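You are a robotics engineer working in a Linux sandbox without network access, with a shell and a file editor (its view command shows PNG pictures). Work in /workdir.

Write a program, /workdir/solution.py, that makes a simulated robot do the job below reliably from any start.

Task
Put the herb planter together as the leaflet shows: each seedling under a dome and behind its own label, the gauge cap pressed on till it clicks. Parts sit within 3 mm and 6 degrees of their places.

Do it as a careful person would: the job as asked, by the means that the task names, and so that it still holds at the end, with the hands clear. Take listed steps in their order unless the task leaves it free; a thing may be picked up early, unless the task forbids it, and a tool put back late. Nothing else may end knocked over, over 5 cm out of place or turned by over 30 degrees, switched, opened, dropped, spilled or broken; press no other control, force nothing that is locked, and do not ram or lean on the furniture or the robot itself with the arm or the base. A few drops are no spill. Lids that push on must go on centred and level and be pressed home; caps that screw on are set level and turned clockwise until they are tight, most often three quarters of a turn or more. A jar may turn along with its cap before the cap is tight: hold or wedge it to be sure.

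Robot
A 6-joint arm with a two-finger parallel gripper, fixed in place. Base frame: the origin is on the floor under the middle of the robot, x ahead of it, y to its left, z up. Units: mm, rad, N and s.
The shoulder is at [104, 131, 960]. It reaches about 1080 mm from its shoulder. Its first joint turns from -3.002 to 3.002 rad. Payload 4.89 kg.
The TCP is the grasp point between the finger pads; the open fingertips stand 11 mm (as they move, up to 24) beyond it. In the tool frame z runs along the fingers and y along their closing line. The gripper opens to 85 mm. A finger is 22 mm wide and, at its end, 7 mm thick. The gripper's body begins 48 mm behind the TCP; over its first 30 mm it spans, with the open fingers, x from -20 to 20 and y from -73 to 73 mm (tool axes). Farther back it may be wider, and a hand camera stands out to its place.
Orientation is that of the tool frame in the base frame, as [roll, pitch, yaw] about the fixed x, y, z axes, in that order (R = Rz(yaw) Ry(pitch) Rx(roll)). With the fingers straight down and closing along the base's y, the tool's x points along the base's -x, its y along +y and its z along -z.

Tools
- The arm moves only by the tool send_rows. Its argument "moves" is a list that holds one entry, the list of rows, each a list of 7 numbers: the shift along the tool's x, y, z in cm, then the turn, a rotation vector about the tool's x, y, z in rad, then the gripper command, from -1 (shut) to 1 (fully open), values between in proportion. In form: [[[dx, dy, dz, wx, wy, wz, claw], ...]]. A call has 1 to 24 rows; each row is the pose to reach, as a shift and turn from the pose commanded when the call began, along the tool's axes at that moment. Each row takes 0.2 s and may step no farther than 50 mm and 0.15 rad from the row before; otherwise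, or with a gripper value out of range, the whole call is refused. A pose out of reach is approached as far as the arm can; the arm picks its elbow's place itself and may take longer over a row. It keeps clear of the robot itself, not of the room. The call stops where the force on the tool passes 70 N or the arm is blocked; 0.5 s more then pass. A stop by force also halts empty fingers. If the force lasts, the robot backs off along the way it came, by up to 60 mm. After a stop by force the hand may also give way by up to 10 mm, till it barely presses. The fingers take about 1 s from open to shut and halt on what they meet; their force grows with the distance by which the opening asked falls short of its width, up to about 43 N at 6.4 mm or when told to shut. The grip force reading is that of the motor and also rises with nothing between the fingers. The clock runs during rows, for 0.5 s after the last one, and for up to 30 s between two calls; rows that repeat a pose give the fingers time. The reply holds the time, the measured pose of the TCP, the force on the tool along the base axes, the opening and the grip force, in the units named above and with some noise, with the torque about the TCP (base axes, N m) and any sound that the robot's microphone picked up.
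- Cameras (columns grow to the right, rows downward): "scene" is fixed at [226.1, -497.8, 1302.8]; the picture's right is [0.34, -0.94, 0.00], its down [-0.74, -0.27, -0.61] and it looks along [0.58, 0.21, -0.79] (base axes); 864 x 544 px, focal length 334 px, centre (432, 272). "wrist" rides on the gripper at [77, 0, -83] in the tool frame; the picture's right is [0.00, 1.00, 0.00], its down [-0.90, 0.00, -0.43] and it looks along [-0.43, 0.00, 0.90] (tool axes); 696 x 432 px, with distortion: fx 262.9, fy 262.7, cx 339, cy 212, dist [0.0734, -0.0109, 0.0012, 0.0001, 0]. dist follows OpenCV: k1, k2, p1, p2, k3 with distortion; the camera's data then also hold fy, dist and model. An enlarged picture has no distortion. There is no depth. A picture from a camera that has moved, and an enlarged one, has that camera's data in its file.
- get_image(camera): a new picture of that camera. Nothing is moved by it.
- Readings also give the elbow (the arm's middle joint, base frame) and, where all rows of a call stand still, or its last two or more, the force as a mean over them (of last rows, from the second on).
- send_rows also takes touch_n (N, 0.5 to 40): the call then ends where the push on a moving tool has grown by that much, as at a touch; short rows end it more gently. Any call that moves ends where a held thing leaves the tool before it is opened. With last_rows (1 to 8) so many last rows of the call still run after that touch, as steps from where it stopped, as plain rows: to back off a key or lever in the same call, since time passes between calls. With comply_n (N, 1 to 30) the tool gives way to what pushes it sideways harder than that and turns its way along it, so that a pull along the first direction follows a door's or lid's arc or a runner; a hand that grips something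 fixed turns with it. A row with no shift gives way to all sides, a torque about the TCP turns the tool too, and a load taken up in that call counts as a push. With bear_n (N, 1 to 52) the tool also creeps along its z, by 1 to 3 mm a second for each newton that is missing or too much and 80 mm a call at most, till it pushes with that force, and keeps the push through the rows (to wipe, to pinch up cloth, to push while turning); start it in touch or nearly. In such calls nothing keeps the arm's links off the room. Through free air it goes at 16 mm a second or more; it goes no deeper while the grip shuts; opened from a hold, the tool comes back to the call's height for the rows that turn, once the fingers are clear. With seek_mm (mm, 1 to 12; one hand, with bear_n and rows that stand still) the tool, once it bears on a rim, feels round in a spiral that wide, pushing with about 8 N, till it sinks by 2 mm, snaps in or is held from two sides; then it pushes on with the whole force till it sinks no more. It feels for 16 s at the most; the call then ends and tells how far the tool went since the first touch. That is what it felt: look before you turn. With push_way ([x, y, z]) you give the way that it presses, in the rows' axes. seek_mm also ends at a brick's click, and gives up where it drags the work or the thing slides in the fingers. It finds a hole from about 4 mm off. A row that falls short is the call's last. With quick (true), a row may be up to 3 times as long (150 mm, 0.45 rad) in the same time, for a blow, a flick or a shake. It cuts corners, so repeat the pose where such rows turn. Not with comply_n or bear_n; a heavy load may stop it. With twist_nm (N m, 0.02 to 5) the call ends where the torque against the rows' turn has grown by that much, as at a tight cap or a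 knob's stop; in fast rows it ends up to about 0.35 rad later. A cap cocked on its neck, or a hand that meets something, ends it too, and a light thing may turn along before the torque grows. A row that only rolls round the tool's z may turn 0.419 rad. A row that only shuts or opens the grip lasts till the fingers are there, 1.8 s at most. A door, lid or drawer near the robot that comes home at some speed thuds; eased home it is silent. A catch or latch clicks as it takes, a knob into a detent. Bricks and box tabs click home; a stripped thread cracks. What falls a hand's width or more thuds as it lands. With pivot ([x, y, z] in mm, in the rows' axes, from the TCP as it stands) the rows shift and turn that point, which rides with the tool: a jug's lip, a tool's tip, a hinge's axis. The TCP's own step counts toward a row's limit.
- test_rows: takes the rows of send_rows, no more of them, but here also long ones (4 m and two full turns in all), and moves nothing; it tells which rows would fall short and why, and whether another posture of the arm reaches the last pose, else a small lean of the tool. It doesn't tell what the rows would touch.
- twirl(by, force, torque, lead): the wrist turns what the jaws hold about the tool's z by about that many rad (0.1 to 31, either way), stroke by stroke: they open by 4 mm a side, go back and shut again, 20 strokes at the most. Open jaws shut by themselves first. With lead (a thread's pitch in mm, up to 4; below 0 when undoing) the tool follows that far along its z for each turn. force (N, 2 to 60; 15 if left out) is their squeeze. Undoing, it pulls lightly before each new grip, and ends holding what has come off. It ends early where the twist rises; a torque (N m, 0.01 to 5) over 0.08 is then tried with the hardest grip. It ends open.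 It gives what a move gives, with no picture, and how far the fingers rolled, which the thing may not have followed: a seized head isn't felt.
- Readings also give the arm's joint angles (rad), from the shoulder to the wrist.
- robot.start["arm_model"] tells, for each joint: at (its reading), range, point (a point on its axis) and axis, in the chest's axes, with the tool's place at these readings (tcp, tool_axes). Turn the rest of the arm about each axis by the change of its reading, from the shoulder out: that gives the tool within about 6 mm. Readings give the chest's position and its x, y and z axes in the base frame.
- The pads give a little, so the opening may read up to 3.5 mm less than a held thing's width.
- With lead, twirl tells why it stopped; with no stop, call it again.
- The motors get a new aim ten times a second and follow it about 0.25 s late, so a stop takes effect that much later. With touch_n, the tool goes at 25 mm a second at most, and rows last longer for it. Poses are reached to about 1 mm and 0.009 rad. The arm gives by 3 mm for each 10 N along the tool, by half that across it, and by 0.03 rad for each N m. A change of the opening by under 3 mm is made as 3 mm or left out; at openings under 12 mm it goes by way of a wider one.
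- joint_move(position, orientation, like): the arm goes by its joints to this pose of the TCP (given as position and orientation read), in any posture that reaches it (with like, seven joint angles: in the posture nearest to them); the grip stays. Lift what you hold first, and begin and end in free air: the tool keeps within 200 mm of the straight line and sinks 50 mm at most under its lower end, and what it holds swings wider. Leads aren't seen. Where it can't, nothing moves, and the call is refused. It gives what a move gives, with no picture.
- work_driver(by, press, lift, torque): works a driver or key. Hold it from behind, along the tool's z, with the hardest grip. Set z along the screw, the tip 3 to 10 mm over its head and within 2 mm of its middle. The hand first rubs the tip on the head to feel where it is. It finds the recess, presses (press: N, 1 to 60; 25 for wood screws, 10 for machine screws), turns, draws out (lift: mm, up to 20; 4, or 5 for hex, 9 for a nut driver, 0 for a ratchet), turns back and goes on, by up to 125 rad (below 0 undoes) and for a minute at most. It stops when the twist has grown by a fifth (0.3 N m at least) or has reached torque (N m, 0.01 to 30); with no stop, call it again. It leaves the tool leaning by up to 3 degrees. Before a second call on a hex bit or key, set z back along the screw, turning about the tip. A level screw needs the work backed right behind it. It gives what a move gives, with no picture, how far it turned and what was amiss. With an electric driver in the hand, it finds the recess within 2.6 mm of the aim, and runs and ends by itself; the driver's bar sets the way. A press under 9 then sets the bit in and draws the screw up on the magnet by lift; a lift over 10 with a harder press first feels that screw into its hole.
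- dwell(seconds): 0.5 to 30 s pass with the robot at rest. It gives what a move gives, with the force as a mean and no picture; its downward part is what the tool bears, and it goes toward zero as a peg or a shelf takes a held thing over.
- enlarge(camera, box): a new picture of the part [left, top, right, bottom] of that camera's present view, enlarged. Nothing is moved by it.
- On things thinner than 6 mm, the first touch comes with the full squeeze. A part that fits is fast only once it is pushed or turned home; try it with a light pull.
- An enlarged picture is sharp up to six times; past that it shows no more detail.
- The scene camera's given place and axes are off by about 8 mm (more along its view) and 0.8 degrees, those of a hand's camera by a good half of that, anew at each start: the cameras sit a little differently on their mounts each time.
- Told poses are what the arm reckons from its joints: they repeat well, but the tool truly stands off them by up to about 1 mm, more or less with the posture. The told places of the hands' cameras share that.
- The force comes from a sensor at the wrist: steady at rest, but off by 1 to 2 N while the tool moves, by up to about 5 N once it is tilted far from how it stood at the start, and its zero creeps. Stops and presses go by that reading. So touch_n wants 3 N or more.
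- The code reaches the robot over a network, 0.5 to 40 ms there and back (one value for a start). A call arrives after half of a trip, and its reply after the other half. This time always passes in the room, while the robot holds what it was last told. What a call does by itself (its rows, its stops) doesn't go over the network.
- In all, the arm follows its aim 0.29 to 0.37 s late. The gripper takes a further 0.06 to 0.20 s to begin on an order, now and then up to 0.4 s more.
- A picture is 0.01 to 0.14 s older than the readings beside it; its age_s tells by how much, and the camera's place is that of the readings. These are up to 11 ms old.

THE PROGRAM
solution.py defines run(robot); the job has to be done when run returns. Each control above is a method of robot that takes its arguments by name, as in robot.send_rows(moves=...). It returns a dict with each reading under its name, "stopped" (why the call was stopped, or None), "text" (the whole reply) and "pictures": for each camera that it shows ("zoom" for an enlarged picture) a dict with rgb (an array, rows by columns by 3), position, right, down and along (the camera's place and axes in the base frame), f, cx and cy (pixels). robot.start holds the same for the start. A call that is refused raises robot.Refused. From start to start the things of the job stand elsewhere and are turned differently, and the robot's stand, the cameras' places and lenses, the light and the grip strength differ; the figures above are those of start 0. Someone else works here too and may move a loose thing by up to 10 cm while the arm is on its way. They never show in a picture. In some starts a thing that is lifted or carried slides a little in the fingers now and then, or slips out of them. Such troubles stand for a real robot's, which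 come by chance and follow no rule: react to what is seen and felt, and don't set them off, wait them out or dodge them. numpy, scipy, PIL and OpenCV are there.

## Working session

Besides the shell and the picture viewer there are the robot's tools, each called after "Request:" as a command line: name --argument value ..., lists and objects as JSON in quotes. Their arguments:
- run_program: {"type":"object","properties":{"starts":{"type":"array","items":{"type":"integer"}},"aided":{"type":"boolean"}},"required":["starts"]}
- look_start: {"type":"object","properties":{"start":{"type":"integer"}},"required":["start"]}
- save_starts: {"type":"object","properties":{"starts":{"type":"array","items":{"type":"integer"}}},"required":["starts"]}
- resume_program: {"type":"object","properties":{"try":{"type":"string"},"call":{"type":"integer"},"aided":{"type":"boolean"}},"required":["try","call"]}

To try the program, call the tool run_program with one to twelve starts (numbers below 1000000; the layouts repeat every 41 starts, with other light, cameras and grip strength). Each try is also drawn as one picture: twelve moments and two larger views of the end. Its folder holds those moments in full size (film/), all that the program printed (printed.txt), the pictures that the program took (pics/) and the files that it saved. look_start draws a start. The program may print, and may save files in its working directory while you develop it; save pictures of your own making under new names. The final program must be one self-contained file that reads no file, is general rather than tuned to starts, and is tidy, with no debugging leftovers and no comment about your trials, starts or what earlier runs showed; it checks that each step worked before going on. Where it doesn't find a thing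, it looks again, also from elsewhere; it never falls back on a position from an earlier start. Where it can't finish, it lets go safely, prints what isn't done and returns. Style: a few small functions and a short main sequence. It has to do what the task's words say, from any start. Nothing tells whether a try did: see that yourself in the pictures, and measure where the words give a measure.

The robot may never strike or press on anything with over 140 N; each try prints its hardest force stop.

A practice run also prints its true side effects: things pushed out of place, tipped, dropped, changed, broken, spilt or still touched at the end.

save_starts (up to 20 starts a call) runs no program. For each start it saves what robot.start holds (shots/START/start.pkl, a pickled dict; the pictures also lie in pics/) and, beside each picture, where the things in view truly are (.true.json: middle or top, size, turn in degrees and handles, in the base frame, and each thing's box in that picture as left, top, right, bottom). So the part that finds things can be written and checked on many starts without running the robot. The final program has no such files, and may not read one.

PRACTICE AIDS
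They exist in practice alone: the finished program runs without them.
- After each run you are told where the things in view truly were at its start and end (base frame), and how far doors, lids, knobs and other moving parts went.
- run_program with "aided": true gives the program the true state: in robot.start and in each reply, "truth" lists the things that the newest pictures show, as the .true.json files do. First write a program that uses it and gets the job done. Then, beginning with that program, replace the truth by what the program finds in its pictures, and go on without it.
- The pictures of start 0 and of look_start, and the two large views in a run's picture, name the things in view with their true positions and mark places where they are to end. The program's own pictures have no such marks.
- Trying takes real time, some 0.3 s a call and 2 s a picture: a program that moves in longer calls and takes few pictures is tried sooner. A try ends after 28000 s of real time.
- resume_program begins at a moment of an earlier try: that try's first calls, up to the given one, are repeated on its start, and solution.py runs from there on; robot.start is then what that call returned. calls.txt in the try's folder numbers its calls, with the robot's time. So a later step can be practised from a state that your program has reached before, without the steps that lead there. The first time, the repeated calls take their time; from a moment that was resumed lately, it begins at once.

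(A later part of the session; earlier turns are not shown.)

```bash
cd /workdir && cat src/d_vision.py src/e_plan.py
```

```text
# ---------------------------------------------------------------- vision

# For each colour: its hue, how far the hue may stray, and the ranges of saturation and brightness.
COLOURS = {"sage": (145, 50, 0.05, 0.7, 0.1, 9), "clay": (13, 10, 0.5, 9, 0.05, 9), "red": (2, 13, 0.45, 9, 0.2, 9),
           "blue": (214, 22, 0.22, 9, 0.05, 9), "green": (105, 35, 0.3, 9, 0.15, 9), "leaf": (100, 30, 0.3, 9, 0.33, 9),
           "blade": (110, 40, 0.3, 9, 0.04, 0.3), "purple": (300, 40, 0.22, 9, 0.08, 9),
           "yellow": (51, 9.5, 0.44, 9, 0.2, 9), "white": (0, 360, 0.001, 0.14, 0.55, 9)}


def ramp(excess, softness):
    return np.clip(0.5 + excess / softness, 0, 1)


def camera_pose(picture):
    return np.vstack([np.column_stack([picture[key] for key in ("right", "down", "along", "position")]), (0, 0, 0, 1)])


class View:
    """An enlarged picture, with maps of its edge directions and colours."""

    def __init__(self, picture, mount, blockers=()):
        self.told = camera_pose(picture)
        self.pose, self.blockers = self.told @ mount, list(blockers)
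        self.focal, self.centre = picture["f"], np.array([picture["cx"], picture["cy"]]) - 0.5
        self.image = cv2.GaussianBlur(picture["rgb"].astype(np.float32), (0, 0), 0.8)
        self.hsv = cv2.cvtColor(self.image / 255, cv2.COLOR_RGB2HSV)
        self.colours = {}
        log = np.log(cv2.GaussianBlur(self.image, (0, 0), 0.8) + 25)
        slope = cv2.Sobel(log, -1, 1, 0, scale=1 / 8) + 1j * cv2.Sobel(log, -1, 0, 1, scale=1 / 8)
        twice = (slope**2).sum(axis=2)
        self.edges = twice / (np.abs(twice) + 0.003)
        self.edges = self.edges * 0.6 + 0.4 * (blurred(self.edges.real, 2) + 1j * blurred(self.edges.imag, 2))

    def colour(self, name):
        """How well each pixel has that colour, from 0 to 1."""
        if name not in self.colours:
            hue, spread, palest, richest, darkest, lightest = COLOURS[name]
            h, s, v = np.moveaxis(self.hsv, 2, 0)
            self.colours[name] = (ramp(1 - abs((h - hue + 180) % 360 - 180) / spread, 0.6)
                                  * ramp((s + 0.002) / palest - 1, 0.45) * ramp(1 - s / richest, 0.8)
                                  * ramp(v / darkest - 1, 0.8) * ramp(1 - v / lightest, 0.6))
        return self.colours[name]

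    def pixels(self, points):
        local = (points - self.pose[:3, 3]) @ self.pose[:3, :3]
        return local[..., :2] / np.maximum(local[..., 2:], 1) * self.focal + self.centre

    def point(self, pixel, height):
        ray = self.pose[:3, :3] @ np.append((pixel - self.centre) / self.focal, 1)
        return self.pose[:3, 3] + ray * (height - self.pose[2, 3]) / ray[2]

    def holds(self, pixels, margin=0):
        return ((pixels > margin) & (pixels < np.array(self.image.shape[1::-1]) - 1 - margin)).all(axis=-1)

    def read(self, layer, pixels):
        inside = self.holds(pixels)
        columns, rows = np.moveaxis(np.round(pixels * inside[..., None]).astype(int), -1, 0)
        return layer[rows, columns] * inside


def blurred(layer, sigma):
    return cv2.GaussianBlur(np.ascontiguousarray(layer, np.float32), (0, 0), sigma)


def visible(points, eye, things):
    """Which points have nothing between them and the eye."""
    seen = np.ones(len(points), bool)
    for thing in things:
        if norm(np.cross(thing.middle - eye, unit(points - eye)), axis=1).min(initial=1e9) > thing.shape.size + 5:
            continue
        back = inv(thing.pose)
        starts = apply(back, points)
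        rays = apply(back, eye) - starts + 1e-6
        for solid in (solid for solid in thing.shape.solids if solid.colour != "clear"):
            crossings = np.sort([(solid.low - starts) / rays, (solid.high - starts) / rays], axis=0)
            enter, leave = crossings[0].max(axis=1).clip(0), crossings[1].min(axis=1).clip(None, 0.8)
            hit = np.nonzero(seen & (enter < leave))[0]
            inside = starts[hit] + np.linspace(enter[hit], leave[hit], 24)[..., None] * rays[hit]
            seen[hit] = solid.distance(inside).min(axis=0) > -0.15
    return seen


class Sight:
    """The edges and coloured points of a thing that a view should show, in the thing's frame."""

    def __init__(self, thing, view, others):
        shape, eye = thing.shape, view.pose[:3, 3]
        others = [other for other in view.blockers + others if other is not thing]
        self.view, self.colour, self.cover = view, view.colour(shape.colour), shape.cover
        whole = [thing, Thing(shape.holder, thing.pose)] if thing.in_holder else [thing]
        edges = np.vstack([edge for piece in whole for edge in piece.shape.edges]
                          + [edge for solid in shape.solids for edge in solid.outline(apply(inv(thing.pose), eye))])
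        points, paint = apply(thing.pose, edges[:, 0]), apply(thing.pose, shape.paint)
        facing = visible(points, eye, whole) & (points[:, 2] > TABLE - 3)
        painted = visible(paint, eye, whole) & (thing.distance(paint + unit(eye - paint)) > 0.25)
        self.edges = edges[facing & visible(points, eye, others)]
        self.paint = shape.paint[painted & visible(paint, eye, others)]
        self.shown = min(view.holds(view.pixels(apply(thing.pose, seen))).sum() / max(there.sum(), 1)
                         for seen, there in ((self.edges[:, 0], facing), (self.paint, painted)))

    def rate(self, poses):
        """For each pose, how well the edges and the colour match the picture, each up to 1."""
        def pixels(points):
            return self.view.pixels(points @ poses[:, :3, :3].transpose(0, 2, 1) + poses[:, None, :3, 3])

        def mean(values, at):
            return values.sum(axis=1) / np.maximum(self.view.holds(at).sum(axis=1), 0.6 * at.shape[1] + 4)

        at, paint = pixels(self.edges[:, 0]), pixels(self.paint)
        way = unit(pixels(self.edges.sum(axis=1)) - at) @ (1, -1j)
        edges = mean(-(self.view.read(self.view.edges, at) * way**2).real, at)
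        return edges, np.minimum(mean(self.view.read(self.colour, paint), paint) / self.cover, 1)

    def match(self, pose):
        edges, colour = np.clip(self.rate(pose[None]), 0, 1)[:, 0]
        return edges * ramp(colour - 0.2, 0.4)


def pooled(ratings, sights):
    """The mean over several sights, each counting by how much of the thing it shows."""
    return np.average(ratings, axis=0, weights=[sight.shown + 0.05 for sight in sights])


def varied(thing, changes):
    """The thing's pose, shifted and turned about its middle by each row of changes."""
    poses = np.tile(np.eye(4), (len(changes), 1, 1))
    poses[:, :3, :3] = Rotation.from_rotvec(changes[:, 3:]).as_matrix()
    poses[:, :3, 3] = changes[:, :3] + thing.middle - poses[:, :3, :3] @ thing.middle
    return poses @ thing.pose


def search(thing, sights, spread, rounds=6, caution=0.0):
    """Moves the thing to the best match that a narrowing random search finds; returns its rating."""
    noise = np.random.default_rng(0).normal
    best = np.zeros((1, len(spread)))
    for shrink in 0.55 ** np.arange(rounds):
        tries = np.vstack([best, np.repeat(best, 240 // len(best), axis=0) + shrink * noise(size=(240, len(spread)))])
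        edges, colour = pooled([sight.rate(varied(thing, tries @ spread)) for sight in sights], sights)
        ratings = edges + np.minimum(colour, 0.4) + 0.15 * colour - caution * norm(tries, axis=1)
        best = tries[np.argsort(-ratings)[:12]]
    thing.pose = varied(thing, best[:1] @ spread)[0]
    return ratings.max()


def edge_offsets(thing, sight, reach):
    """Finds each edge within reach (mm) in the picture.

    Returns the points, the ways across their edges, and the offsets found that way, all in mm.
    """
    view = sight.view
    points = apply(thing.pose, sight.edges[:, 0])
    rays = points - view.pose[:3, 3]
    across = unit(np.cross(rays, sight.edges[:, 1] @ thing.pose[:3, :3].T))
    at = view.pixels(points)
    normal = unit(view.pixels(points + sight.edges[:, 1] @ thing.pose[:3, :3].T) - at)[:, ::-1] * (1, -1)
    scale = ((view.pixels(points + across) - at) * normal).sum(axis=1)
    window = max(2.5, reach * np.median(abs(scale)))
    steps = np.arange(-window - 1, window + 1.01, 0.5)
    track = at[:, None] + steps[:, None] * normal[:, None]
    sideways = normal[:, None, ::-1] * (2, -2)
    profile = sum(cv2.remap(view.image, (track + k * sideways).astype(np.float32), None, cv2.INTER_LINEAR)
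                  for k in (-1, 0, 1))
    slope = norm(profile[:, 2:] - profile[:, :-2], axis=2)
    peak = (slope * np.exp(-0.5 * (steps[1:-1] / window) ** 2)).argmax(axis=1).clip(1, slope.shape[1] - 2)
    before, top, after = (slope[np.arange(len(peak)), peak + k] for k in (-1, 0, 1))
    found = (top > np.maximum(before, after)) & (top > 6) & view.holds(at, window + 4)
    offsets = steps[peak + 1] + 0.25 * (before - after) / np.minimum(before - 2 * top + after, -1e-6)
    return points[found], across[found], offsets[found] / scale[found]


def refine(things, views, others, spread, mount_spread=np.zeros((6, 6)), reaches=(2.5, 1.5, 1, 0.6, 0.6)):
    """Fits the things' poses, and the camera's mount as far as it may vary, to the edges in the views."""
    spreads = block_diag(*[spread] * len(things), mount_spread)
    strayed = np.zeros(len(spreads))
    for reach in reaches:
        slopes, offsets = [np.zeros((0, len(spreads)))], [np.zeros(0)]
        for (k, thing), view in product(enumerate(things), views):
            sight = Sight(thing, view, others)
            if len(sight.edges):
                points, across, offset = edge_offsets(thing, sight, reach)
                slope = np.zeros((len(points), spreads.shape[1]))
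                slope[:, 6 * k:6 * k + 6] = np.hstack([across, np.cross(points - thing.middle, across)])
                slope[:, -6:] = -np.hstack([across @ view.pose[:3, :3],
                                            np.cross(points - view.pose[:3, 3], across) @ view.pose[:3, :3]])
                slopes.append(slope @ spreads.T)
                offsets.append(offset)
        slopes, offsets, step = np.vstack(slopes), np.hstack(offsets), np.zeros(len(spreads))
        for _ in range(5):
            weighted = slopes.T / ((0.3 * reach) ** 2 + (offsets - slopes @ step) ** 2) / 8
            step = np.linalg.solve(weighted @ slopes + np.eye(len(step)), weighted @ offsets - strayed)
        strayed += step
        *changes, mount_change = (step @ spreads).reshape(-1, 6)
        for thing, change in zip(things, changes):
            thing.pose = varied(thing, change[None])[0]
        for view in views:
            view.pose = view.pose @ frame(mount_change[:3], mount_change[3:])
    for thing in things:
        sights = [Sight(thing, view, others) for view in views]
        thing.match = pooled([sight.match(thing.pose) for sight in sights], sights)


def refit(thing, views, others, spread, rounds=4, caution=0.0):
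    """Fits a thing to the views, starting from where it is thought to be; returns its match."""
    search(thing, [Sight(thing, view, others) for view in views], spread, rounds, caution)
    refine([thing], views, others, spread)
    return thing.match


def on_level(thing, shift, turn=None):
    """The spread of poses of a thing that may have slid and turned on its level."""
    turn = 0 if thing.shape.round and thing.upright else turn or shift / thing.shape.size / 2
    return np.diag([shift, shift, 0, 0, 0, turn])


def tumbled(thing):
    """The spread of poses of a thing that may lean on others."""
    return np.diag([2 + 0.05 * thing.shape.size] * 3 + [min(0.12, 10 / thing.shape.size)] * 3)


def headings(shape, rest):
    """The resting pose turned every way that looks different, with the middle of its colour at the origin."""
    count = 1 if shape.round and abs(rest[2, 2]) > 0.8 else 24
    return [spin(2 * np.pi * k / count) @ shifted(rest, -apply(rest, shape.paint).mean(axis=0)) for k in range(count)]


def guesses(shape, view, rest):
    """Poses at which the shape's colour forms a patch like the shape's own, the likeliest first."""
    centre, poses = apply(rest, shape.paint).mean(axis=0), headings(shape, rest)
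    middle = view.point(np.array(view.image.shape[1::-1]) / 2, centre[2])
    patches = np.array([view.pixels(middle + apply(pose, shape.paint)) - view.pixels(middle) for pose in poses])
    shrink = max(1, np.percentile(norm(patches, axis=2), 95) / 12)
    layer = cv2.resize(view.colour(shape.colour), None, fx=1 / shrink, fy=1 / shrink, interpolation=cv2.INTER_AREA)
    responses = []
    for patch in patches / shrink:
        kernel = np.histogram2d(*patch.T[::-1], bins=np.arange(-30.5, 31), density=True)[0]
        kernel = blurred(kernel, 1) - blurred(kernel, min(6, 1.3 * patch.std()))
        responses.append(cv2.filter2D(layer, -1, kernel, borderType=cv2.BORDER_CONSTANT))
    responses = np.array(responses)
    peaks = (responses == maximum_filter(responses, (5, 9, 9), mode="wrap")) & (responses > max(0.04, responses.max() / 3))
    return [shifted(poses[k], view.point((np.array([column, row]) + 0.5) * shrink, centre[2]))
            for k, row, column in np.argwhere(peaks)[np.argsort(-responses[peaks])]]


def detect(shape, view, others, rests):
    """The things of that shape that the view shows in one of the resting poses."""
    found = []
    for rest in rests:
        spread = on_level(Thing(shape, rest), 2 + 0.06 * shape.size, 0.12)
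        things = [Thing(shape, pose) for pose in guesses(shape, view, rest)]
        for thing in [t for t in things if all(other.distance(t.middle) > 8 for other in others)][:12]:
            if search(thing, [Sight(thing, view, others)], spread) > 0.5:
                refine([thing], [view], others, spread)
                found.append(thing)
    return distinct(found)


def distinct(things):
    """The things, best match first, without those that stand in the place of a better one."""
    kept = []
    for thing in sorted(things, key=lambda t: -t.match):
        if thing.match > 0.12 and all(norm((thing.middle - k.middle)[:2]) > 0.6 * k.shape.size for k in kept):
            kept.append(thing)
    return kept


def stray_colour(shape, views, others, grid):
    """The spots in the grid where the views agree on the shape's colour and no known thing explains it."""
    votes, count = np.zeros((2, len(grid)))
    for view in views:
        scale = view.focal / (view.pose[2, 3] - TABLE)
        free = np.ones(view.image.shape[:2], np.float32)
        for thing in (t for t in others if t.shape not in (TROUGH, DECK, TRAY, BOARD) or t.shape.colour == shape.colour):
            outline = cv2.convexHull(view.pixels(apply(thing.pose, thing.shape.hull)).clip(-5e3, 5e3).astype(np.int32))
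            cv2.polylines(cv2.fillConvexPoly(free, outline, 0), [outline], True, 0, int(10 * scale) + 1)
        layer, sigma, at = view.colour(shape.colour) * free, 0.5 * shape.paint.std(axis=0).max() * scale, view.pixels(grid)
        votes += view.read(blurred(layer, sigma) - blurred(layer, 3 * sigma), at)
        count += view.read(free, at)
    scores, spots = votes / (count + 2), []
    while len(spots) < 5 and scores.max() > 0.02:
        near = norm(grid - grid[scores.argmax()], axis=1) < shape.size
        spots.append(grid[near & (scores > 0.7 * scores.max())].mean(axis=0))
        scores[near] = 0
    return spots


def credibility(thing, sights, others):
    """1 for a thing that is in plain sight and rests on something; less if it is hidden, floating or sunk."""
    points = apply(thing.pose, thing.shape.hull)
    height = points[:, 2].min() - TABLE
    gap = min([height] + [other.distance(points).min() for other in others])
    return min(1, 2 * np.mean([sight.shown for sight in sights])) * ramp(16 - max(gap, -3 * height), 20)


def fit_anyhow(shape, spot, views, others, known=()):
    """The thing, standing, lying or leaning, that best matches the views and has its colour at the spot."""
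    def promise(thing):
        sights = [Sight(thing, view, others) for view in views]
        return search(thing, sights, tumbled(thing), rounds=3) * (1 + credibility(thing, sights, others))

    things = [Thing(shape, shifted(pose, spot)) for rest in (*shape.rests, *shape.falls) for pose in headings(shape, rest)]
    things = sorted(things, key=promise)[-5:] + [Thing(shape, pose) for pose in known]
    for thing in things:
        for scale in 1, 0.5:
            refit(thing, views, others, scale * tumbled(thing))
        thing.match *= credibility(thing, [Sight(thing, view, others) for view in views], others)
    return max(things, key=lambda thing: thing.match)


def read_label(label, views):
    """Turns a label's model round if the face in view tells that its lettering is on the other side."""
    eyes = [apply(inv(label.pose), view.pose[:3, 3]) - label.shape.middle for view in views]
    eye, view = max(zip(eyes, views), key=lambda pair: abs(unit(pair[0])[1]))
    face = np.array(list(product(range(-16, 17), [1.5 * np.sign(eye[1])], range(30, 43))))
    lettered = abs(view.read(view.edges, view.pixels(apply(label.pose, face)))).mean() > 0.12
    label.pose = label.pose @ spin(np.pi * (lettered == (eye[1] > 0)))


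def fit_mount(views, sightings):
    """How the camera truly sits on the hand, from where one thing seems to lie in several views."""
    thing = Thing(sightings[0].shape, sightings[0].pose)
    points = thing.shape.skin
    pixels = [view.pixels(apply(seen.pose, points)) for view, seen in zip(views, sightings)]

    def errors(x):
        thing.pose = frame((x[6], x[7], TABLE), x[8] * Z)
        for view in views:
            view.pose = view.told @ frame(x[:3], x[3:6])
        return np.hstack([(view.pixels(apply(thing.pose, points)) - at).ravel() for view, at in zip(views, pixels)])

    guess = [*np.zeros(6), *thing.pose[:2, 3], heading(thing.pose[:3, 0])]
    errors(least_squares(errors, guess, x_scale="jac").x)
    refine([thing], views, [], np.diag([3, 3, 0.3, 0.002, 0.002, 0.03]), np.diag([3, 3, 3, 0.01, 0.01, 0.01]))
    return inv(views[0].told) @ views[0].pose, thing


# ---------------------------------------------------------------- planning

def fingertip(opening):
    """How far the fingertips stand beyond the TCP."""
    return 11 + 53.8 * (np.sqrt(1 - ((opening / 2 - 5.2) / 57.15) ** 2) - 0.758)


def hand(opening):
    """The gripper and its camera, in the tool frame."""
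    half, tip = opening / 2, fingertip(opening)
    solids = [Box((-20, -half - 42, tip - 74), (20, half + 42, tip - 60)), Box((-20, -66, -95), (20, 66, tip - 74)),
              Cone(-200, 45, -63, 43), Box((40, -20, -130), (100, 20, -86)), Box((-65, -20, -145), (-40, 20, -100))]
    for width, thickness, first, last in (11, 7.5, 0, 20), (12, 14, 20, 36), (14, 24, 36, 45), (14, 32, 45, 60):
        solids += [Box((-width, y, tip - last), (width, y + thickness, tip - first)) for y in (half, -half - thickness)]
    return Shape("hand", "", solids)


def gaps(tool, points, things, floor=TABLE):
    """The least distance of the arm and of points that ride with the tool from the floor and from each thing."""
    balls = posture(tool).balls
    points = np.vstack([apply(tool, points), balls[:, :3]])
    radii = np.pad(balls[:, 3], (len(points) - len(balls), 0))
    found = [(points[:, 2] - radii).min() - floor]
    for thing in things:
        near = norm(points - thing.middle, axis=1) < thing.shape.size + radii + 25
        if near.any():
            found.append((thing.distance(points[near]) - radii[near]).min())
    return np.array(found)


def awkwardness(tool, points, things):
    """How cramped a working pose is; infinite if the arm cannot take it or rise from it."""
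    if not all(reachable(shifted(tool, rise * Z)) for rise in (0, 110)):
        return np.inf
    room = gaps(tool, points, things)
    if room.min() < 0.5:
        return np.inf
    return (np.maximum(0, 14 - room) ** 2).sum() + 3 * posture(tool).roll ** 2


def grasps(grip, tilt):
    """The tool poses, in the part's frame, that hold it with the fingers leaning by tilt."""
    dip, side = abs(np.sin(tilt)), np.sign(tilt)
    toward_corner = np.clip(11 - (grip.length - 9) / max(dip, 1e-3), 0, 8)
    past = (11 + toward_corner) * np.cos(tilt)
    further = (dip > 0.6) * (min(max(past, 4), grip.deepest) - past)
    contact = frame(side * further * X) @ leaning(tilt) @ frame((side * toward_corner, 0, -fingertip(grip.width)))
    return [frame(grip.foot + (11 - toward_corner) * dip * Z) @ spin(turn * DEG) @ contact for turn in grip.turns]


def best_seating(shape, grip, grasp, seat, things):
    """The cost and the part's pose for putting it in its seat; a round part may be turned at will."""
    points = np.vstack([hand(grip.width + slack).hull for slack in (0, grip.slack)])
    seats = [seat @ spin(turn) for turn in np.arange(0, 360, 10 if shape.round else 360) * DEG]
    return min(((awkwardness(pose @ grasp, points, things), pose) for pose in seats), key=lambda option: option[0])


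def best_grasp(part, seat, things):
    """The grip and the grasp that best suit both the part's place and its seat, or None."""
    others, least, best = [thing for thing in things if thing is not part], np.inf, None
    for grip in part.shape.grips:
        points = np.vstack([hand(opening).hull for opening in (grip.wide, grip.width)])
        ends = [np.eye(4)] + [frame((2 * grip.foot[2] + grip.length) * Z) @ FLIP] * bool(seat[2, 2] < 0.8)
        for tilt, side, end in product(grip.tilts, (-1, 1), ends):
            if (effort := grip.cost + tilt**2 / 8) >= least:
                break
            options = [end @ grasp for grasp in grasps(grip, side * tilt * DEG)]
            options = [(awkwardness(part.pose @ grasp, points, others) + effort, grasp) for grasp in options]
            for cost, grasp in sorted(options, key=lambda option: option[0])[:1 if part.shape.round else 2]:
                if cost < least:
                    cost += best_seating(part.shape, grip, grasp, seat, others)[0]
                if cost < least:
                    least, best = cost, (grip, grasp)
    return best


def raised(tool, level, inset=0):
    """The pose lifted to that level, and drawn in toward the robot by the inset or as far as its reach demands."""
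    tool = shifted(tool, max(0, level - tool[2, 3]) * Z)
    inward = unit((BASE - tool[:3, 3]) * (1, 1, 0))
    return next(filter(reachable, (shifted(tool, way * inward) for way in range(inset, 300, 10))), tool)


def route(start, goal, points, things, floor):
    """The corners of the lowest way up, across and down that keeps clear of everything."""
    def clear(a, b, height, room):
        return all(reachable(pose, 1) and gaps(pose, points, things, height).min() > room for pose in glide(a, b, 15))

    at_start, at_goal = (min(12, gaps(pose, points, things).min()) - 1 for pose in (start, goal))
    going_down = max(min(at_start, at_goal), -0.5)
    for inset, level in product((0, 50, 120), min(start[2, 3], goal[2, 3]) + np.arange(0, 400, 20)):
        a, b = raised(start, level, inset), raised(goal, level, inset)
        if clear(a, b, floor, 14) and clear(start, a, TABLE, min(at_start, going_down)) and clear(b, goal, TABLE, going_down):
            return [a, b, goal]
    raise Trouble("no free way was found")


def viewpoints(target, distance, side, slant, turn):
    """Tool poses that look down at the target from that side, or as nearly so as the arm can; the nearest first."""
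    tool = spin(side + np.pi) @ frame(turn=-slant * Y) @ spin(np.pi + turn) @ leaning(12 * DEG)
    axis = unit(np.cross(Z, BASE - target))
    for backing in range(0, 300, 20):
        sight = np.array([77, 0, -83]) + (distance + backing) * np.array([-np.sin(12 * DEG), 0, np.cos(12 * DEG)])
        poses = [frame(target, lean * DEG * axis) @ tool @ frame(-sight) for lean in sorted(range(-32, 70, 4), key=abs)]
        yield from list(filter(reachable, poses))[:1]
```

```bash
cd /workdir && cat src/f_bench.py
```

```text
# ---------------------------------------------------------------- the robot at its table

class Bench:
    """The robot, what it knows to be on the table, and what it holds."""

    def __init__(self, robot):
        self.robot, self.arm = robot, Arm(robot)
        self.camera = robot.start["pictures"]["wrist"]
        self.lens = inv(self.arm.pose) @ camera_pose(self.camera)
        self.mount, self.calibrated = np.eye(4), False
        self.planter, self.fixtures, self.loose, self.tried = {}, {}, [], []
        self.held = self.grip = self.grasp = self.origin = None
        self.upset = False
        self.angles = cycle(np.array([(0, 20), (25, 10), (-25, 28)]) * DEG)

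    @property
    def things(self):
        return [*self.planter.values(), *self.fixtures.values(), *self.loose]

    def look(self, points, margin):
        """An enlarged picture of the hand camera that shows the points."""
        camera = self.camera
        local = apply(inv(self.arm.pose @ self.lens), points)
        depth = np.maximum(local[:, 2:], 30)
        squared = ((local[:, :2] / depth) ** 2).sum(axis=1, keepdims=True).clip(0, 2)
        bent = 1 + camera["dist"][0] * squared + camera["dist"][1] * squared**2
        pixels = local[:, :2] / depth * bent * camera["f"] + (camera["cx"], camera["cy"])
        pad, size = margin * camera["f"] / depth.mean(), np.array(camera["rgb"].shape[1::-1])
        box = [*np.clip(pixels.min(axis=0) - pad, 0, size - 40), *np.clip(pixels.max(axis=0) + pad, 40, size)]
        picture = self.robot.enlarge(camera="wrist", box=[float(side) for side in box])["pictures"]["zoom"]
        blockers = [Thing(hand(self.arm.width), self.arm.pose)]
        if self.held:
            self.held.pose = self.arm.pose @ inv(self.grasp)
            blockers.append(self.held)
        return View(picture, self.mount, blockers)

    def look_at(self, thing, margin=10):
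        return self.look(apply(thing.pose, thing.shape.skin), margin)

    def vantage(self, target, *way):
        """The nearest pose for such a view that is clear of all things, or None."""
        return next((tool for tool in viewpoints(target, *way)
                     if gaps(tool, hand(85).hull, self.things, TABLE + 110).min() > 20), None)

    def look_from(self, target, reach, distance, side, slant, turn=0):
        """A picture of a place from that side, taken from farther off if things are in the way."""
        tool = self.vantage(target, distance, side, slant, turn)
        if tool is None:
            raise Trouble("a place cannot be looked at")
        self.travel(tool)
        field = rectangle(-reach, reach, -1.5 * reach, 1.5 * reach, 0)[:, 0]
        return self.look(target + apply(spin(side + turn), field), 0)

    def look_around(self, target, reach, others=()):
        """Four close views of a place, from the sides on which the other things hide the least of it."""
        front, options, views = heading(-self.planter["trough"].pose[:3, 1]), [], []
        for aside, slant in np.array([(0, 0), (-55, 30), (0, 42), (55, 30), (120, 30), (180, 25), (-120, 30)]) * DEG:
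            way = 280, front + aside, slant, -aside
            if (tool := self.vantage(target, *way)) is not None:
                seen = visible(target + ring(0, 30)[:, 0], (tool @ self.lens)[:3, 3], others).mean()
                options.append((-round(4 * seen), len(options), way))
        for *_, way in sorted(options):
            with suppress(Trouble):
                if len(views) < 4:
                    views.append(self.look_from(target, reach, *way))
        if not views:
            raise Trouble("a place cannot be looked at")
        return views

    def travel(self, goal):
        """Takes the hand, and what it holds, to the goal without touching anything."""
        points = hand(max(self.arm.width, self.arm.opening)).hull
        if self.held:
            points = np.vstack([points, apply(inv(self.grasp), self.held.shape.hull)])
        for corner in route(self.arm.aim, goal, points, self.things, TABLE + (30 if self.held else 110)):
            if abs(corner - self.arm.aim).max() > 0.5 or norm(turn_of(inv(corner) @ self.arm.aim)) > 0.01:
                self.move(corner)

    def reaches(self, goal, step=40, **options):
        """Moves straight toward the goal and tells whether it got there; Trouble if the held part is lost."""
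        for _ in range(3):
            arrived = self.arm.move(goal, step, **options)
            if self.held and not self.grip.holds(self.arm.reading):
                name, self.held = self.held.shape.name, None
                raise Trouble(f"the {name} slipped out of the fingers")
            if "left the tool" not in str(self.arm.reading["stopped"]):
                break
        return arrived

    def move(self, goal, step=40, **options):
        if not self.reaches(goal, step, **options):
            raise Trouble(f"the arm did not get through ({self.arm.reading['stopped']})")

    def rise(self, height):
        self.move(raised(self.arm.aim, self.arm.aim[2, 3] + height), step=12)

    def track(self, thing, view, shift, enough=0.25):
        """Refits a thing that should be about where it was; Trouble if it is not there."""
        if refit(thing, [view], self.things, on_level(thing, shift), caution=0.04) < enough:
            raise Trouble(f"the {thing.shape.name} is not where it was")


def find_anywhere(bench, shape):
    """Looks round the robot until a large thing shows."""
    for bearing in np.array([-30, 0, -60, 30, 60, -90, 90]) * DEG:
        target = BASE * (1, 1, 0) + TABLE * Z + 630 * spin(bearing)[:3, 0]
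        found = detect(shape, bench.look_from(target, 300, 520, bearing + np.pi, 0), [], shape.rests)
        if found and found[0].match > 0.4:
            return found[0]
    raise Trouble(f"the {shape.name} was not found")


def calibrate(bench):
    """Finds how the camera sits on the hand by looking at the deck from several sides."""
    deck = find_anywhere(bench, DECK)
    side = heading(BASE - deck.middle)
    views = [bench.look_from(deck.middle, 150, distance, side, slant * DEG, turn * DEG)
             for distance, slant, turn in ((330, 0, 0), (300, 12, 80), (240, 30, 0), (300, 12, -80), (250, -12, 0))]
    for _ in range(3):
        sightings = [Thing(DECK, deck.pose) for _ in views]
        for seen, view in zip(sightings, views):
            search(seen, [Sight(seen, view, [])], np.diag([10, 10, 10, 0, 0, 0.02]), rounds=7)
            refine([seen], [view], [], np.diag([5, 5, 5, 0.01, 0.01, 0.02]))
        mount, deck = fit_mount(views, sightings)
    if min(Sight(deck, view, []).match(deck.pose) for view in views) < 0.5:
        raise Trouble("the camera could not be calibrated")
    bench.mount, bench.calibrated = mount, True


def showing(thing, views, others):
    return [view for view in views if Sight(thing, view, others).shown > 0.6]


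def find_all(shape, views, others, rests):
    """The things of that shape, in one of the resting poses, on which the views agree; best first."""
    found = distinct([thing for view in views for thing in detect(shape, view, others, rests) if thing.match > 0.25])
    for thing in found:
        seen = showing(thing, views, others)
        if seen:
            refit(thing, seen, others, on_level(thing, 3, 0.05))
        thing.match *= min(1, 0.4 + 0.3 * len(seen))
    return [thing for thing in distinct(found) if thing.match > 0.25]


def find_strays(bench, shape, views):
    """What might be things of that shape, wherever and however they have fallen."""
    grid = apply(bench.planter["trough"].pose, np.mgrid[-620:580:6, -330:430:6, 2:130:6].reshape(3, -1).T)
    found = []
    for spot in stray_colour(shape, views, bench.things, grid):
        nearest = sorted((view for view in views if view.holds(view.pixels(spot), 20)),
                         key=lambda view: norm(view.pose[:3, 3] - spot))
        if nearest:
            found.append(fit_anyhow(shape, spot, nearest[:4], bench.things))
    return found


def examine(bench, part, seat=None):
    """Looks closely at a part that may have fallen or been knocked, and returns its match."""
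    others = [thing for thing in bench.things if thing is not part]
    views = bench.look_around(part.middle, part.shape.size + 45, others)
    found = fit_anyhow(part.shape, apply(part.pose, part.shape.paint).mean(axis=0), views, others, [part.pose])
    if seat is not None:
        seated = Thing(part.shape, seat)
        if refit(seated, views, others, on_level(seated, 1), caution=0.04) > max(0.2, found.match - 0.06):
            found = seated
    part.pose, part.match = found.pose, found.match
    if part.shape in LABELS:
        read_label(part, views)
    return part.match


def find_leaflet(trough, views):
    """The leaflet that stands behind the trough and faces it, as a list of one or none."""
    def behind(leaflet):
        pose = inv(trough.pose) @ leaflet.pose
        return abs(pose[0, 3]) < 350 and 60 < pose[1, 3] < 400 and pose[0, 0] > 0.8

    guessed = [Thing(LEAFLET, pose) for view in views for pose in guesses(LEAFLET, view, LEAFLET.rests[0])]
    leaflets = list(filter(behind, guessed))[:24]
    for leaflet in leaflets:
        seen = [view for view in views if Sight(leaflet, view, []).shown > 0.3] or views
        search(leaflet, [Sight(leaflet, view, []) for view in seen], on_level(leaflet, 25, 0.1), rounds=7)
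        refine([leaflet], seen, [], on_level(leaflet, 10, 0.05), reaches=(6, 3, 1.5))
    return distinct(leaflets)[:1]


def find_stands(bench):
    """The tray and the board, where all three of their seedlings or labels still stand in them."""
    for stand, shapes in (TRAY, SEEDLINGS), (BOARD, LABELS):
        places = np.array([thing.pose[:2, 3] for thing in bench.loose if thing.shape in shapes and thing.in_holder])
        if len(places) == 3:
            along = np.linalg.svd(places - places.mean(axis=0))[2][0]
            pose = frame((*places.mean(axis=0), TABLE), heading(along) * Z)
            yield Thing(stand, facing(pose, bench.planter["trough"].pose[:3, 1]))


def still_there(thing, views, others):
    enough, seen = max(0.25, 0.6 * thing.match), showing(thing, views, others)
    return seen and refit(thing, seen, others, on_level(thing, 2), caution=0.04) > enough


def look_over(bench):
    """Views that cover the whole table, from another angle each time. The planter is followed if it has moved."""
    if not bench.planter:
        trough = bench.planter["trough"] = find_anywhere(bench, TROUGH)
        trough.pose = facing(trough.pose, trough.middle - BASE)
    trough = bench.planter["trough"]
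    aside, slant = next(bench.angles)
    spots = [(x, y, 30) for row, y in enumerate((-150, 30, 210)) for x in (380, 120, -140, -400)[::(-1) ** row]]
    views = [bench.look_from(spot, 180, 410, heading(-trough.pose[:3, 1]) + aside, slant, -aside)
             for spot in apply(trough.pose, np.array(spots))]
    top = bench.planter.get("deck", trough)
    if top is trough or not still_there(replace(top), views, [thing for thing in bench.things if thing is not top]):
        for found in find_all(top.shape, views, [], [frame(top.pose[2, 3] * Z)])[:1]:
            moved = facing(found.pose, top.pose[:3, 1]) @ inv(top.pose)
            for thing in bench.planter.values():
                thing.pose = moved @ thing.pose
    return views


def survey(bench, wanted):
    """Finds the planter, the leaflet and the parts that are still wanted, looking again while any is missing."""
    def apart(thing):
        return all(other.distance(thing.middle) > 5 and norm(other.middle - thing.middle) > 20 for other in bench.loose)

    def tries(thing):
        return sum(other.shape is thing.shape and norm(other.middle - thing.middle) < 20 for other in bench.tried)

    def promise(thing):
        return thing.match - 0.1 * tries(thing) - max(0, norm(thing.middle - trough.middle) - 550) / 500

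    for enough in 0.24, 0.19, 0.14:
        views = look_over(bench)
        trough = bench.planter["trough"]
        if LEAFLET not in bench.fixtures:
            bench.fixtures.update((LEAFLET, leaflet) for leaflet in find_leaflet(trough, views))
        bench.loose = [thing for thing in bench.loose if not tries(thing) and still_there(thing, views, bench.things)]
        missing = Counter(wanted) - Counter(thing.shape for thing in bench.loose)
        found = [thing for shape in missing for thing in find_all(shape, views, bench.things, shape.rests)]
        found += [thing for shape in missing if bench.upset for thing in find_strays(bench, shape, views)]
        for thing in sorted(found, key=promise, reverse=True):
            if thing.shape in LABELS:
                thing.pose = facing(thing.pose, trough.pose[:3, 1])
            if missing[thing.shape] and thing.match > 0.08 and apart(thing):
                if not bench.upset or (examine(bench, thing) > enough and apart(thing)):
                    bench.loose.append(thing)
                    missing[thing.shape] -= 1
        bench.fixtures.update((stand.shape, stand) for stand in find_stands(bench))
        if LEAFLET in bench.fixtures and not any(missing.values()):
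            return
        bench.upset |= any(missing.values())
```

```bash
cd /workdir && cat src/g_job.py
```

```text
# ---------------------------------------------------------------- the job

@dataclass
class Step:
    """A part, the earlier part that takes it, and its seat in that part's frame.

    The part hovers `hover` over its seat, meets the opening at `entry`, has `play` sideways there,
    and is let go `drop` over its seat. A close fit has a `hook`: the point of the part that goes
    first, and that point's way past the rim as shifts (x, y, z) and tilts (degrees about x and y).
    """
    name: str
    shape: Shape
    host: str
    seat: tuple
    hover: float
    entry: float
    play: float
    drop: float = 0
    hook: tuple = None
    turn: float = 0


SIDES = "left", "middle", "right"
DECK_HOOK = (143, 53, 0), [(0, 0, 2, 0, 0), (-2.5, -2.5, 3.3, -4.5, 3), (-2.5, -2.5, -3.3, -4.5, 3),
                           (2.2, 2.2, -6.3, -4.5, 3), (1.8, 1.8, -7, 0, 0)]
CAP_HOOK = (10.3, 0, 0), [(0, 0, 3, 0, 0), (2.2, 0, 2, 0, 14), (2.2, 0, -2.7, 0, 14), (-4, 0, -3.7, 0, 14),
                          (-4, 0, -4, 0, 6), (-3.5, 0, -4, 0, 0)]
STEPS = [Step("deck", DECK, "trough", (0, 0, 58), 25, 11, 2, hook=DECK_HOOK),
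         *(Step(f"{side} pot", POT, "deck", (x, HOLE_Y, -41), 66, 46, 4, drop=2) for side, x in zip(SIDES, POT_XS)),
         *(Step(herb.name, herb, f"{side} pot", (0, 0, 4), 60, 46, 3, drop=11) for side, herb in zip(SIDES, SEEDLINGS)),
         Step("gauge tube", TUBE, "deck", (GAUGE_X, HOLE_Y, -52), 66, 57, 0.9),
         Step("gauge float", FLOAT, "gauge tube", (0, 0, 5), 92, 83, 2),
         Step("gauge cap", CAP, "gauge tube", (0, 0, 81), 38, 7, 1.2, hook=CAP_HOOK),
         *(Step(f"{side} dome", DOME, f"{side} pot", (0, 0, 50), 62, 8, 1.5) for side in SIDES),
         *(Step(tag.name, tag, "deck", (x, SLOT_Y, 6), 24, 14, 1.2) for x, tag in zip(POT_XS, LABELS))]


def seat_of(bench, step):
    return bench.planter[step.host].pose @ frame(step.seat, step.turn * Z)


def is_seated(part, seat):
    off = inv(seat) @ part.pose
    turn = np.arccos(off[2, 2].clip(-1, 1)) if part.shape.round else norm(turn_of(off))
    return norm(apply(off, part.shape.middle) - part.shape.middle) < 3.5 and turn < 6 * DEG


def plan(bench, part, step):
    return best_grasp(part, shifted(seat_of(bench, step), step.drop * Z), bench.things)


def pick(bench, part, choice):
    """Takes the part up with the chosen grip and grasp."""
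    if not choice:
        raise Trouble(f"no grasp reaches the {part.shape.name}")
    arm, (grip, grasp) = bench.arm, choice
    arm.opening = grip.wide
    tips = apply(part.pose @ grasp, fingertip(grip.width) * Z)[2]
    above = apply(part.pose, part.shape.hull)[:, 2].max() + 18 - tips
    bench.travel(raised(part.pose @ grasp, (part.pose @ grasp)[2, 3] + max(above, TABLE + 135 - tips)))
    bench.track(part, bench.look_at(part, 40), 4, 0.55 * part.match)
    bench.move(shifted(part.pose @ grasp, above * Z), step=20)
    bench.track(part, bench.look_at(part), 2.5, 0.55 * part.match)
    bench.move(shifted(part.pose @ grasp, (above - 4) * Z))
    bench.reaches(shifted(part.pose @ grasp, -grip.sink * Z), step=4, touch_n=4)
    if norm((arm.pose - part.pose @ grasp)[:3, 3]) > 4:
        raise Trouble(f"the fingers were blocked on their way to the {part.shape.name}")
    for opening in grip.closing:
        arm.grip(opening)
    bench.loose.remove(part)
    if not grip.holds(arm.reading):
        arm.grip(grip.wide)
        raise Trouble(f"the fingers missed the {part.shape.name}")
    bench.held, bench.grip, bench.grasp, bench.origin = part, grip, grasp, part.pose
    bench.rise(48)


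def measure_hold(bench, view, doubt):
    """Finds how the held part truly sits between the fingers, searching wider the greater the doubt."""
    part, tool, sway = bench.held, bench.arm.pose, bench.grip.sway + 0.04 * doubt
    lever = part.middle - apply(tool, (fingertip(bench.arm.width) - 6) * Z)
    shifts = [(1 + doubt) * tool[:3, 0], 0.3 * tool[:3, 1], 2 * Z]
    turns = [0.008 * tool[:3, 0], sway * tool[:3, 1], 0.008 * tool[:3, 2]]
    spread = np.array([[*shift, 0, 0, 0] for shift in shifts] + [[*np.cross(turn, lever), *turn] for turn in turns])
    if sway:
        refit(part, [view], [], spread, rounds=5, caution=0.04)
    if bench.grip.soft and sum(Sight(part, view, []).rate(part.pose[None]))[0] < 0.25:
        raise Trouble(f"the {part.shape.name} is not seen in the fingers")
    bench.grasp = inv(part.pose) @ tool


def line_up(bench, step, doubt):
    """Brings the held part over its seat, measures both afresh, and returns the part's pose in the seat."""
    part, host = bench.held, bench.planter[step.host]
    goal = shifted(seat_of(bench, step), step.drop * Z)
    cost, seating = best_seating(part.shape, bench.grip, bench.grasp, goal, bench.things)
    if cost == np.inf:
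        raise Trouble(f"the {part.shape.name} cannot be seated as it is held")
    turn = inv(goal) @ seating
    bench.travel(shifted(seat_of(bench, step), step.hover * Z) @ turn @ bench.grasp)
    opening = apply(seat_of(bench, step), ring(step.entry, 25)[:, 0])
    view = bench.look(np.vstack([apply(bench.arm.pose @ inv(bench.grasp), part.shape.skin), opening]), 8)
    measure_hold(bench, view, doubt)
    bench.track(host, view if host.shape.round else bench.look_at(host), 1.5)
    return seat_of(bench, step) @ turn


def lower(bench, seat, height):
    """Lowers the held part to that height over the seat, or until it touches; returns the height reached."""
    bench.reaches(shifted(seat, height * Z) @ bench.grasp, step=2, touch_n=4)
    return (bench.arm.pose @ inv(bench.grasp))[2, 3] - seat[2, 3]


def tip_in(bench, step, rim):
    """Lifts and tilts the held part, dips its low edge past the rim, draws it against the rim and rights it.

    A round part is tilted the way that raises the hand.
    """
    edge, marks = map(np.array, step.hook)
    towards = spin(heading(bench.grasp[:3, 2] - 0.05 * bench.grasp[:3, 0]) * step.shape.round)
    way = [mark for a, b in zip([0 * marks[0], *marks], marks) for mark in np.linspace(a, b, 6)[1:]]
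    moves = [frame(edge + mark[:3], np.append(mark[3:], 0) * DEG) @ frame(-edge) for mark in way]
    bench.arm.send([rim @ towards @ move @ inv(towards) @ bench.grasp for move in moves], touch_n=18)


def insert(bench, step):
    """Puts the held part into its seat, trying around the opening wherever it lands on the rim."""
    for doubt, spread in enumerate((1, 1.4, 2)):
        seat = line_up(bench, step, doubt)
        bench.move(shifted(seat, (step.hover - 2) * Z) @ bench.grasp)
        for k in range(7):
            aim = shifted(seat, bool(k) * spread * step.play * spin(k + spread)[:3, 0])
            if k:
                bench.move(shifted(aim, (step.entry + 4) * Z) @ bench.grasp, step=5)
            height = lower(bench, aim, step.drop or -2.5)
            if step.hook and abs(height - step.entry) < 4:
                tip_in(bench, step, shifted(aim, height * Z))
                height = lower(bench, aim, -2.5)
            if height < step.drop + 3.5:
                return seat
            bench.move(shifted(aim, max(step.entry + 4, height + 2) * Z) @ bench.grasp, step=5)
    raise Trouble(f"the {step.name} does not go in")


def let_go(bench, pose):
    """Opens the fingers, leaving the held part at that pose, and lifts them clear of it."""
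    part, grip = bench.held, bench.grip
    bench.arm.grip(grip.width + grip.slack)
    part.pose, bench.held = pose, None
    bench.loose.append(part)
    bench.rise(grip.length + 50)


def set_down(bench, pose):
    """Takes the held part over the pose and lowers it till it is there or touches."""
    bench.travel(shifted(pose, 48 * Z) @ bench.grasp)
    bench.move(shifted(pose, 46 * Z) @ bench.grasp)
    lower(bench, pose, -1)
    let_go(bench, bench.arm.pose @ inv(bench.grasp))


def free_spots(bench, shape, others):
    """For each way to lie flat, the pose where the table has the most room for the shape within easy reach."""
    trough = bench.planter["trough"].pose
    spots = apply(trough, np.mgrid[-360:361:20, -160:101:20, 0:1].reshape(3, -1).T)
    rests = [pose for pose in (*shape.rests, *shape.falls) if abs(pose[2, 2]) < 0.5] or shape.rests
    for turn, rest in product((-90, 0, 180), rests):
        pose = spin(heading(trough[:3, 0]) + turn * DEG) @ rest
        shifts = (spots - apply(pose, shape.middle)) * (1, 1, 0)
        room = np.min([thing.distance(apply(pose, shape.hull) + shifts[:, None]).min(axis=1) for thing in others], axis=0)
        best = np.argmax(np.minimum(room, 100) - 0.2 * abs(norm((spots - BASE)[:, :2], axis=1) - 680))
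        if room[best] > 15:
            yield shifted(pose, shifts[best])


def lay_aside(bench, part, step):
    """Lays an awkwardly placed part on a free spot of the table, from where it can be taken to its seat."""
    shape, others = part.shape, [thing for thing in bench.things if thing is not part]
    for pose in free_spots(bench, shape, others):
        choice = best_grasp(part, pose, others)
        if choice and best_grasp(Thing(shape, pose), seat_of(bench, step), others):
            pick(bench, part, choice)
            return set_down(bench, best_seating(shape, *choice, pose, others)[1])
    raise Trouble(f"no grasp reaches the {shape.name}")


def turn_about(bench, part, step):
    """Brings a part that no grasp can take straight to its seat into a better pose, if there is one."""
    backward = replace(step, turn=np.pi)
    if part.shape in LABELS and (choice := plan(bench, part, backward)):
        pick(bench, part, choice)
        let_go(bench, insert(bench, backward))
    else:
        lay_aside(bench, part, step)
    examine(bench, part)


def place(bench, step):
    """Takes the step's part to its seat and makes sure that it stays there."""
    seat = seat_of(bench, step)
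    parts = [thing for thing in bench.loose if thing.shape is step.shape]
    part = min(parts, key=lambda thing: norm(thing.middle - seat[:3, 3]), default=None)
    if not part:
        raise Trouble(f"the {step.name} was not found")
    bench.tried.append(replace(part))
    if bench.upset and min(0.22, 0.6 * part.match) > examine(bench, part, seat):
        raise Trouble(f"the {step.name} is not where it was")
    if not is_seated(part, seat):
        choice = plan(bench, part, step)
        for _ in range(2):
            if not choice:
                turn_about(bench, part, step)
                choice = plan(bench, part, step)
        pick(bench, part, choice)
        let_go(bench, insert(bench, step))
        bench.track(part, bench.look_at(part), 1.5)
    bench.loose.remove(part)
    bench.planter[step.name], bench.tried = part, []


def press_cap(bench):
    """Presses the cap down with the shut fingers until it clicks."""
    arm, cap = bench.arm, bench.planter["gauge cap"]
    others = [thing for thing in bench.things if thing.shape not in (CAP, FLOAT)]
    poses = [cap.pose @ frame(54 * Z) @ spin(turn * DEG) @ leaning(tilt * DEG) @ frame(-fingertip(0) * Z)
             for tilt in (0, -10, -20) for turn in range(0, 360, 15)]
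    tool = min(poses, key=lambda pose: awkwardness(pose, hand(0).hull, others) + 1e4 * (1 + pose[2, 2]))
    arm.grip(0)
    for force in 50, 60:
        bench.travel(shifted(tool, 20 * Z))
        arm.move(shifted(tool, -8 * Z), step=2, touch_n=4)
        while not arm.clicked and arm.reading["ft_force"][2] < force and arm.aim[2, 3] > tool[2, 3] - 40:
            if not arm.send([shifted(arm.aim, -1.5 * Z)] * 2):
                break
        bench.rise(90)
        if arm.clicked:
            return


def inspect(bench):
    """Checks from several sides that the domes and labels, which sit loosely, are all still in their seats."""
    views = bench.look_around(bench.planter["deck"].middle + 25 * Z, 100)
    for step in STEPS:
        part = bench.planter[step.name]
        if step.shape in (DECK, POT):
            refit(part, views, bench.things, on_level(part, 1.5), caution=0.04)
        elif step.shape in (DOME, *LABELS):
            for scale in 1, 0.5:
                refit(part, views, bench.things, scale * np.diag([2, 2, 2, 0.08, 0.08, 0.08]), rounds=5, caution=0.02)
            if step.shape in LABELS:
                read_label(part, views)
            if part.match < 0.2 or not is_seated(part, seat_of(bench, step)):
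                bench.loose.append(bench.planter.pop(step.name))
    if bench.loose:
        raise Trouble(f"the {bench.loose[0].shape.name} is out of its seat")


def withdraw(bench):
    """Sets down whatever is held, if possible where it came from, and lifts the hand clear."""
    with suppress(Trouble):
        if bench.held:
            bench.rise(30)
            set_down(bench, bench.origin)
    with suppress(Trouble):
        if bench.held:
            lower(bench, bench.arm.aim @ inv(bench.grasp), TABLE - 5 - bench.arm.aim[2, 3])
            let_go(bench, bench.arm.pose @ inv(bench.grasp))
    with suppress(Trouble):
        bench.rise(max(0, TABLE + 230 - bench.arm.aim[2, 3]))


def steps_left(bench):
    return [step for step in STEPS if step.name not in bench.planter]


def assemble(bench):
    """Does whatever steps of the leaflet are not done yet."""
    for step in STEPS:
        if step.name not in bench.planter:
            if step.shape is CAP:
                bench.arm.clicked = False
            place(bench, step)
        if step.shape is CAP and not bench.arm.clicked:
            press_cap(bench)
    inspect(bench)


def run(robot):
    bench, setbacks = Bench(robot), Counter()
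    while setbacks[len(bench.planter)] < 6:
        try:
            if not bench.calibrated:
                calibrate(bench)
            survey(bench, [step.shape for step in steps_left(bench)])
            assemble(bench)
            break
        except Trouble as trouble:
            print(f"Stopped short, as {trouble}.")
            withdraw(bench)
            setbacks[len(bench.planter)] += 1
            bench.upset = True
    undone = [step.name for step in steps_left(bench)] + ["the cap's click"] * (not bench.arm.clicked)
    print(f"Not done: {', '.join(undone)}." if undone else "The planter is put together.")
```

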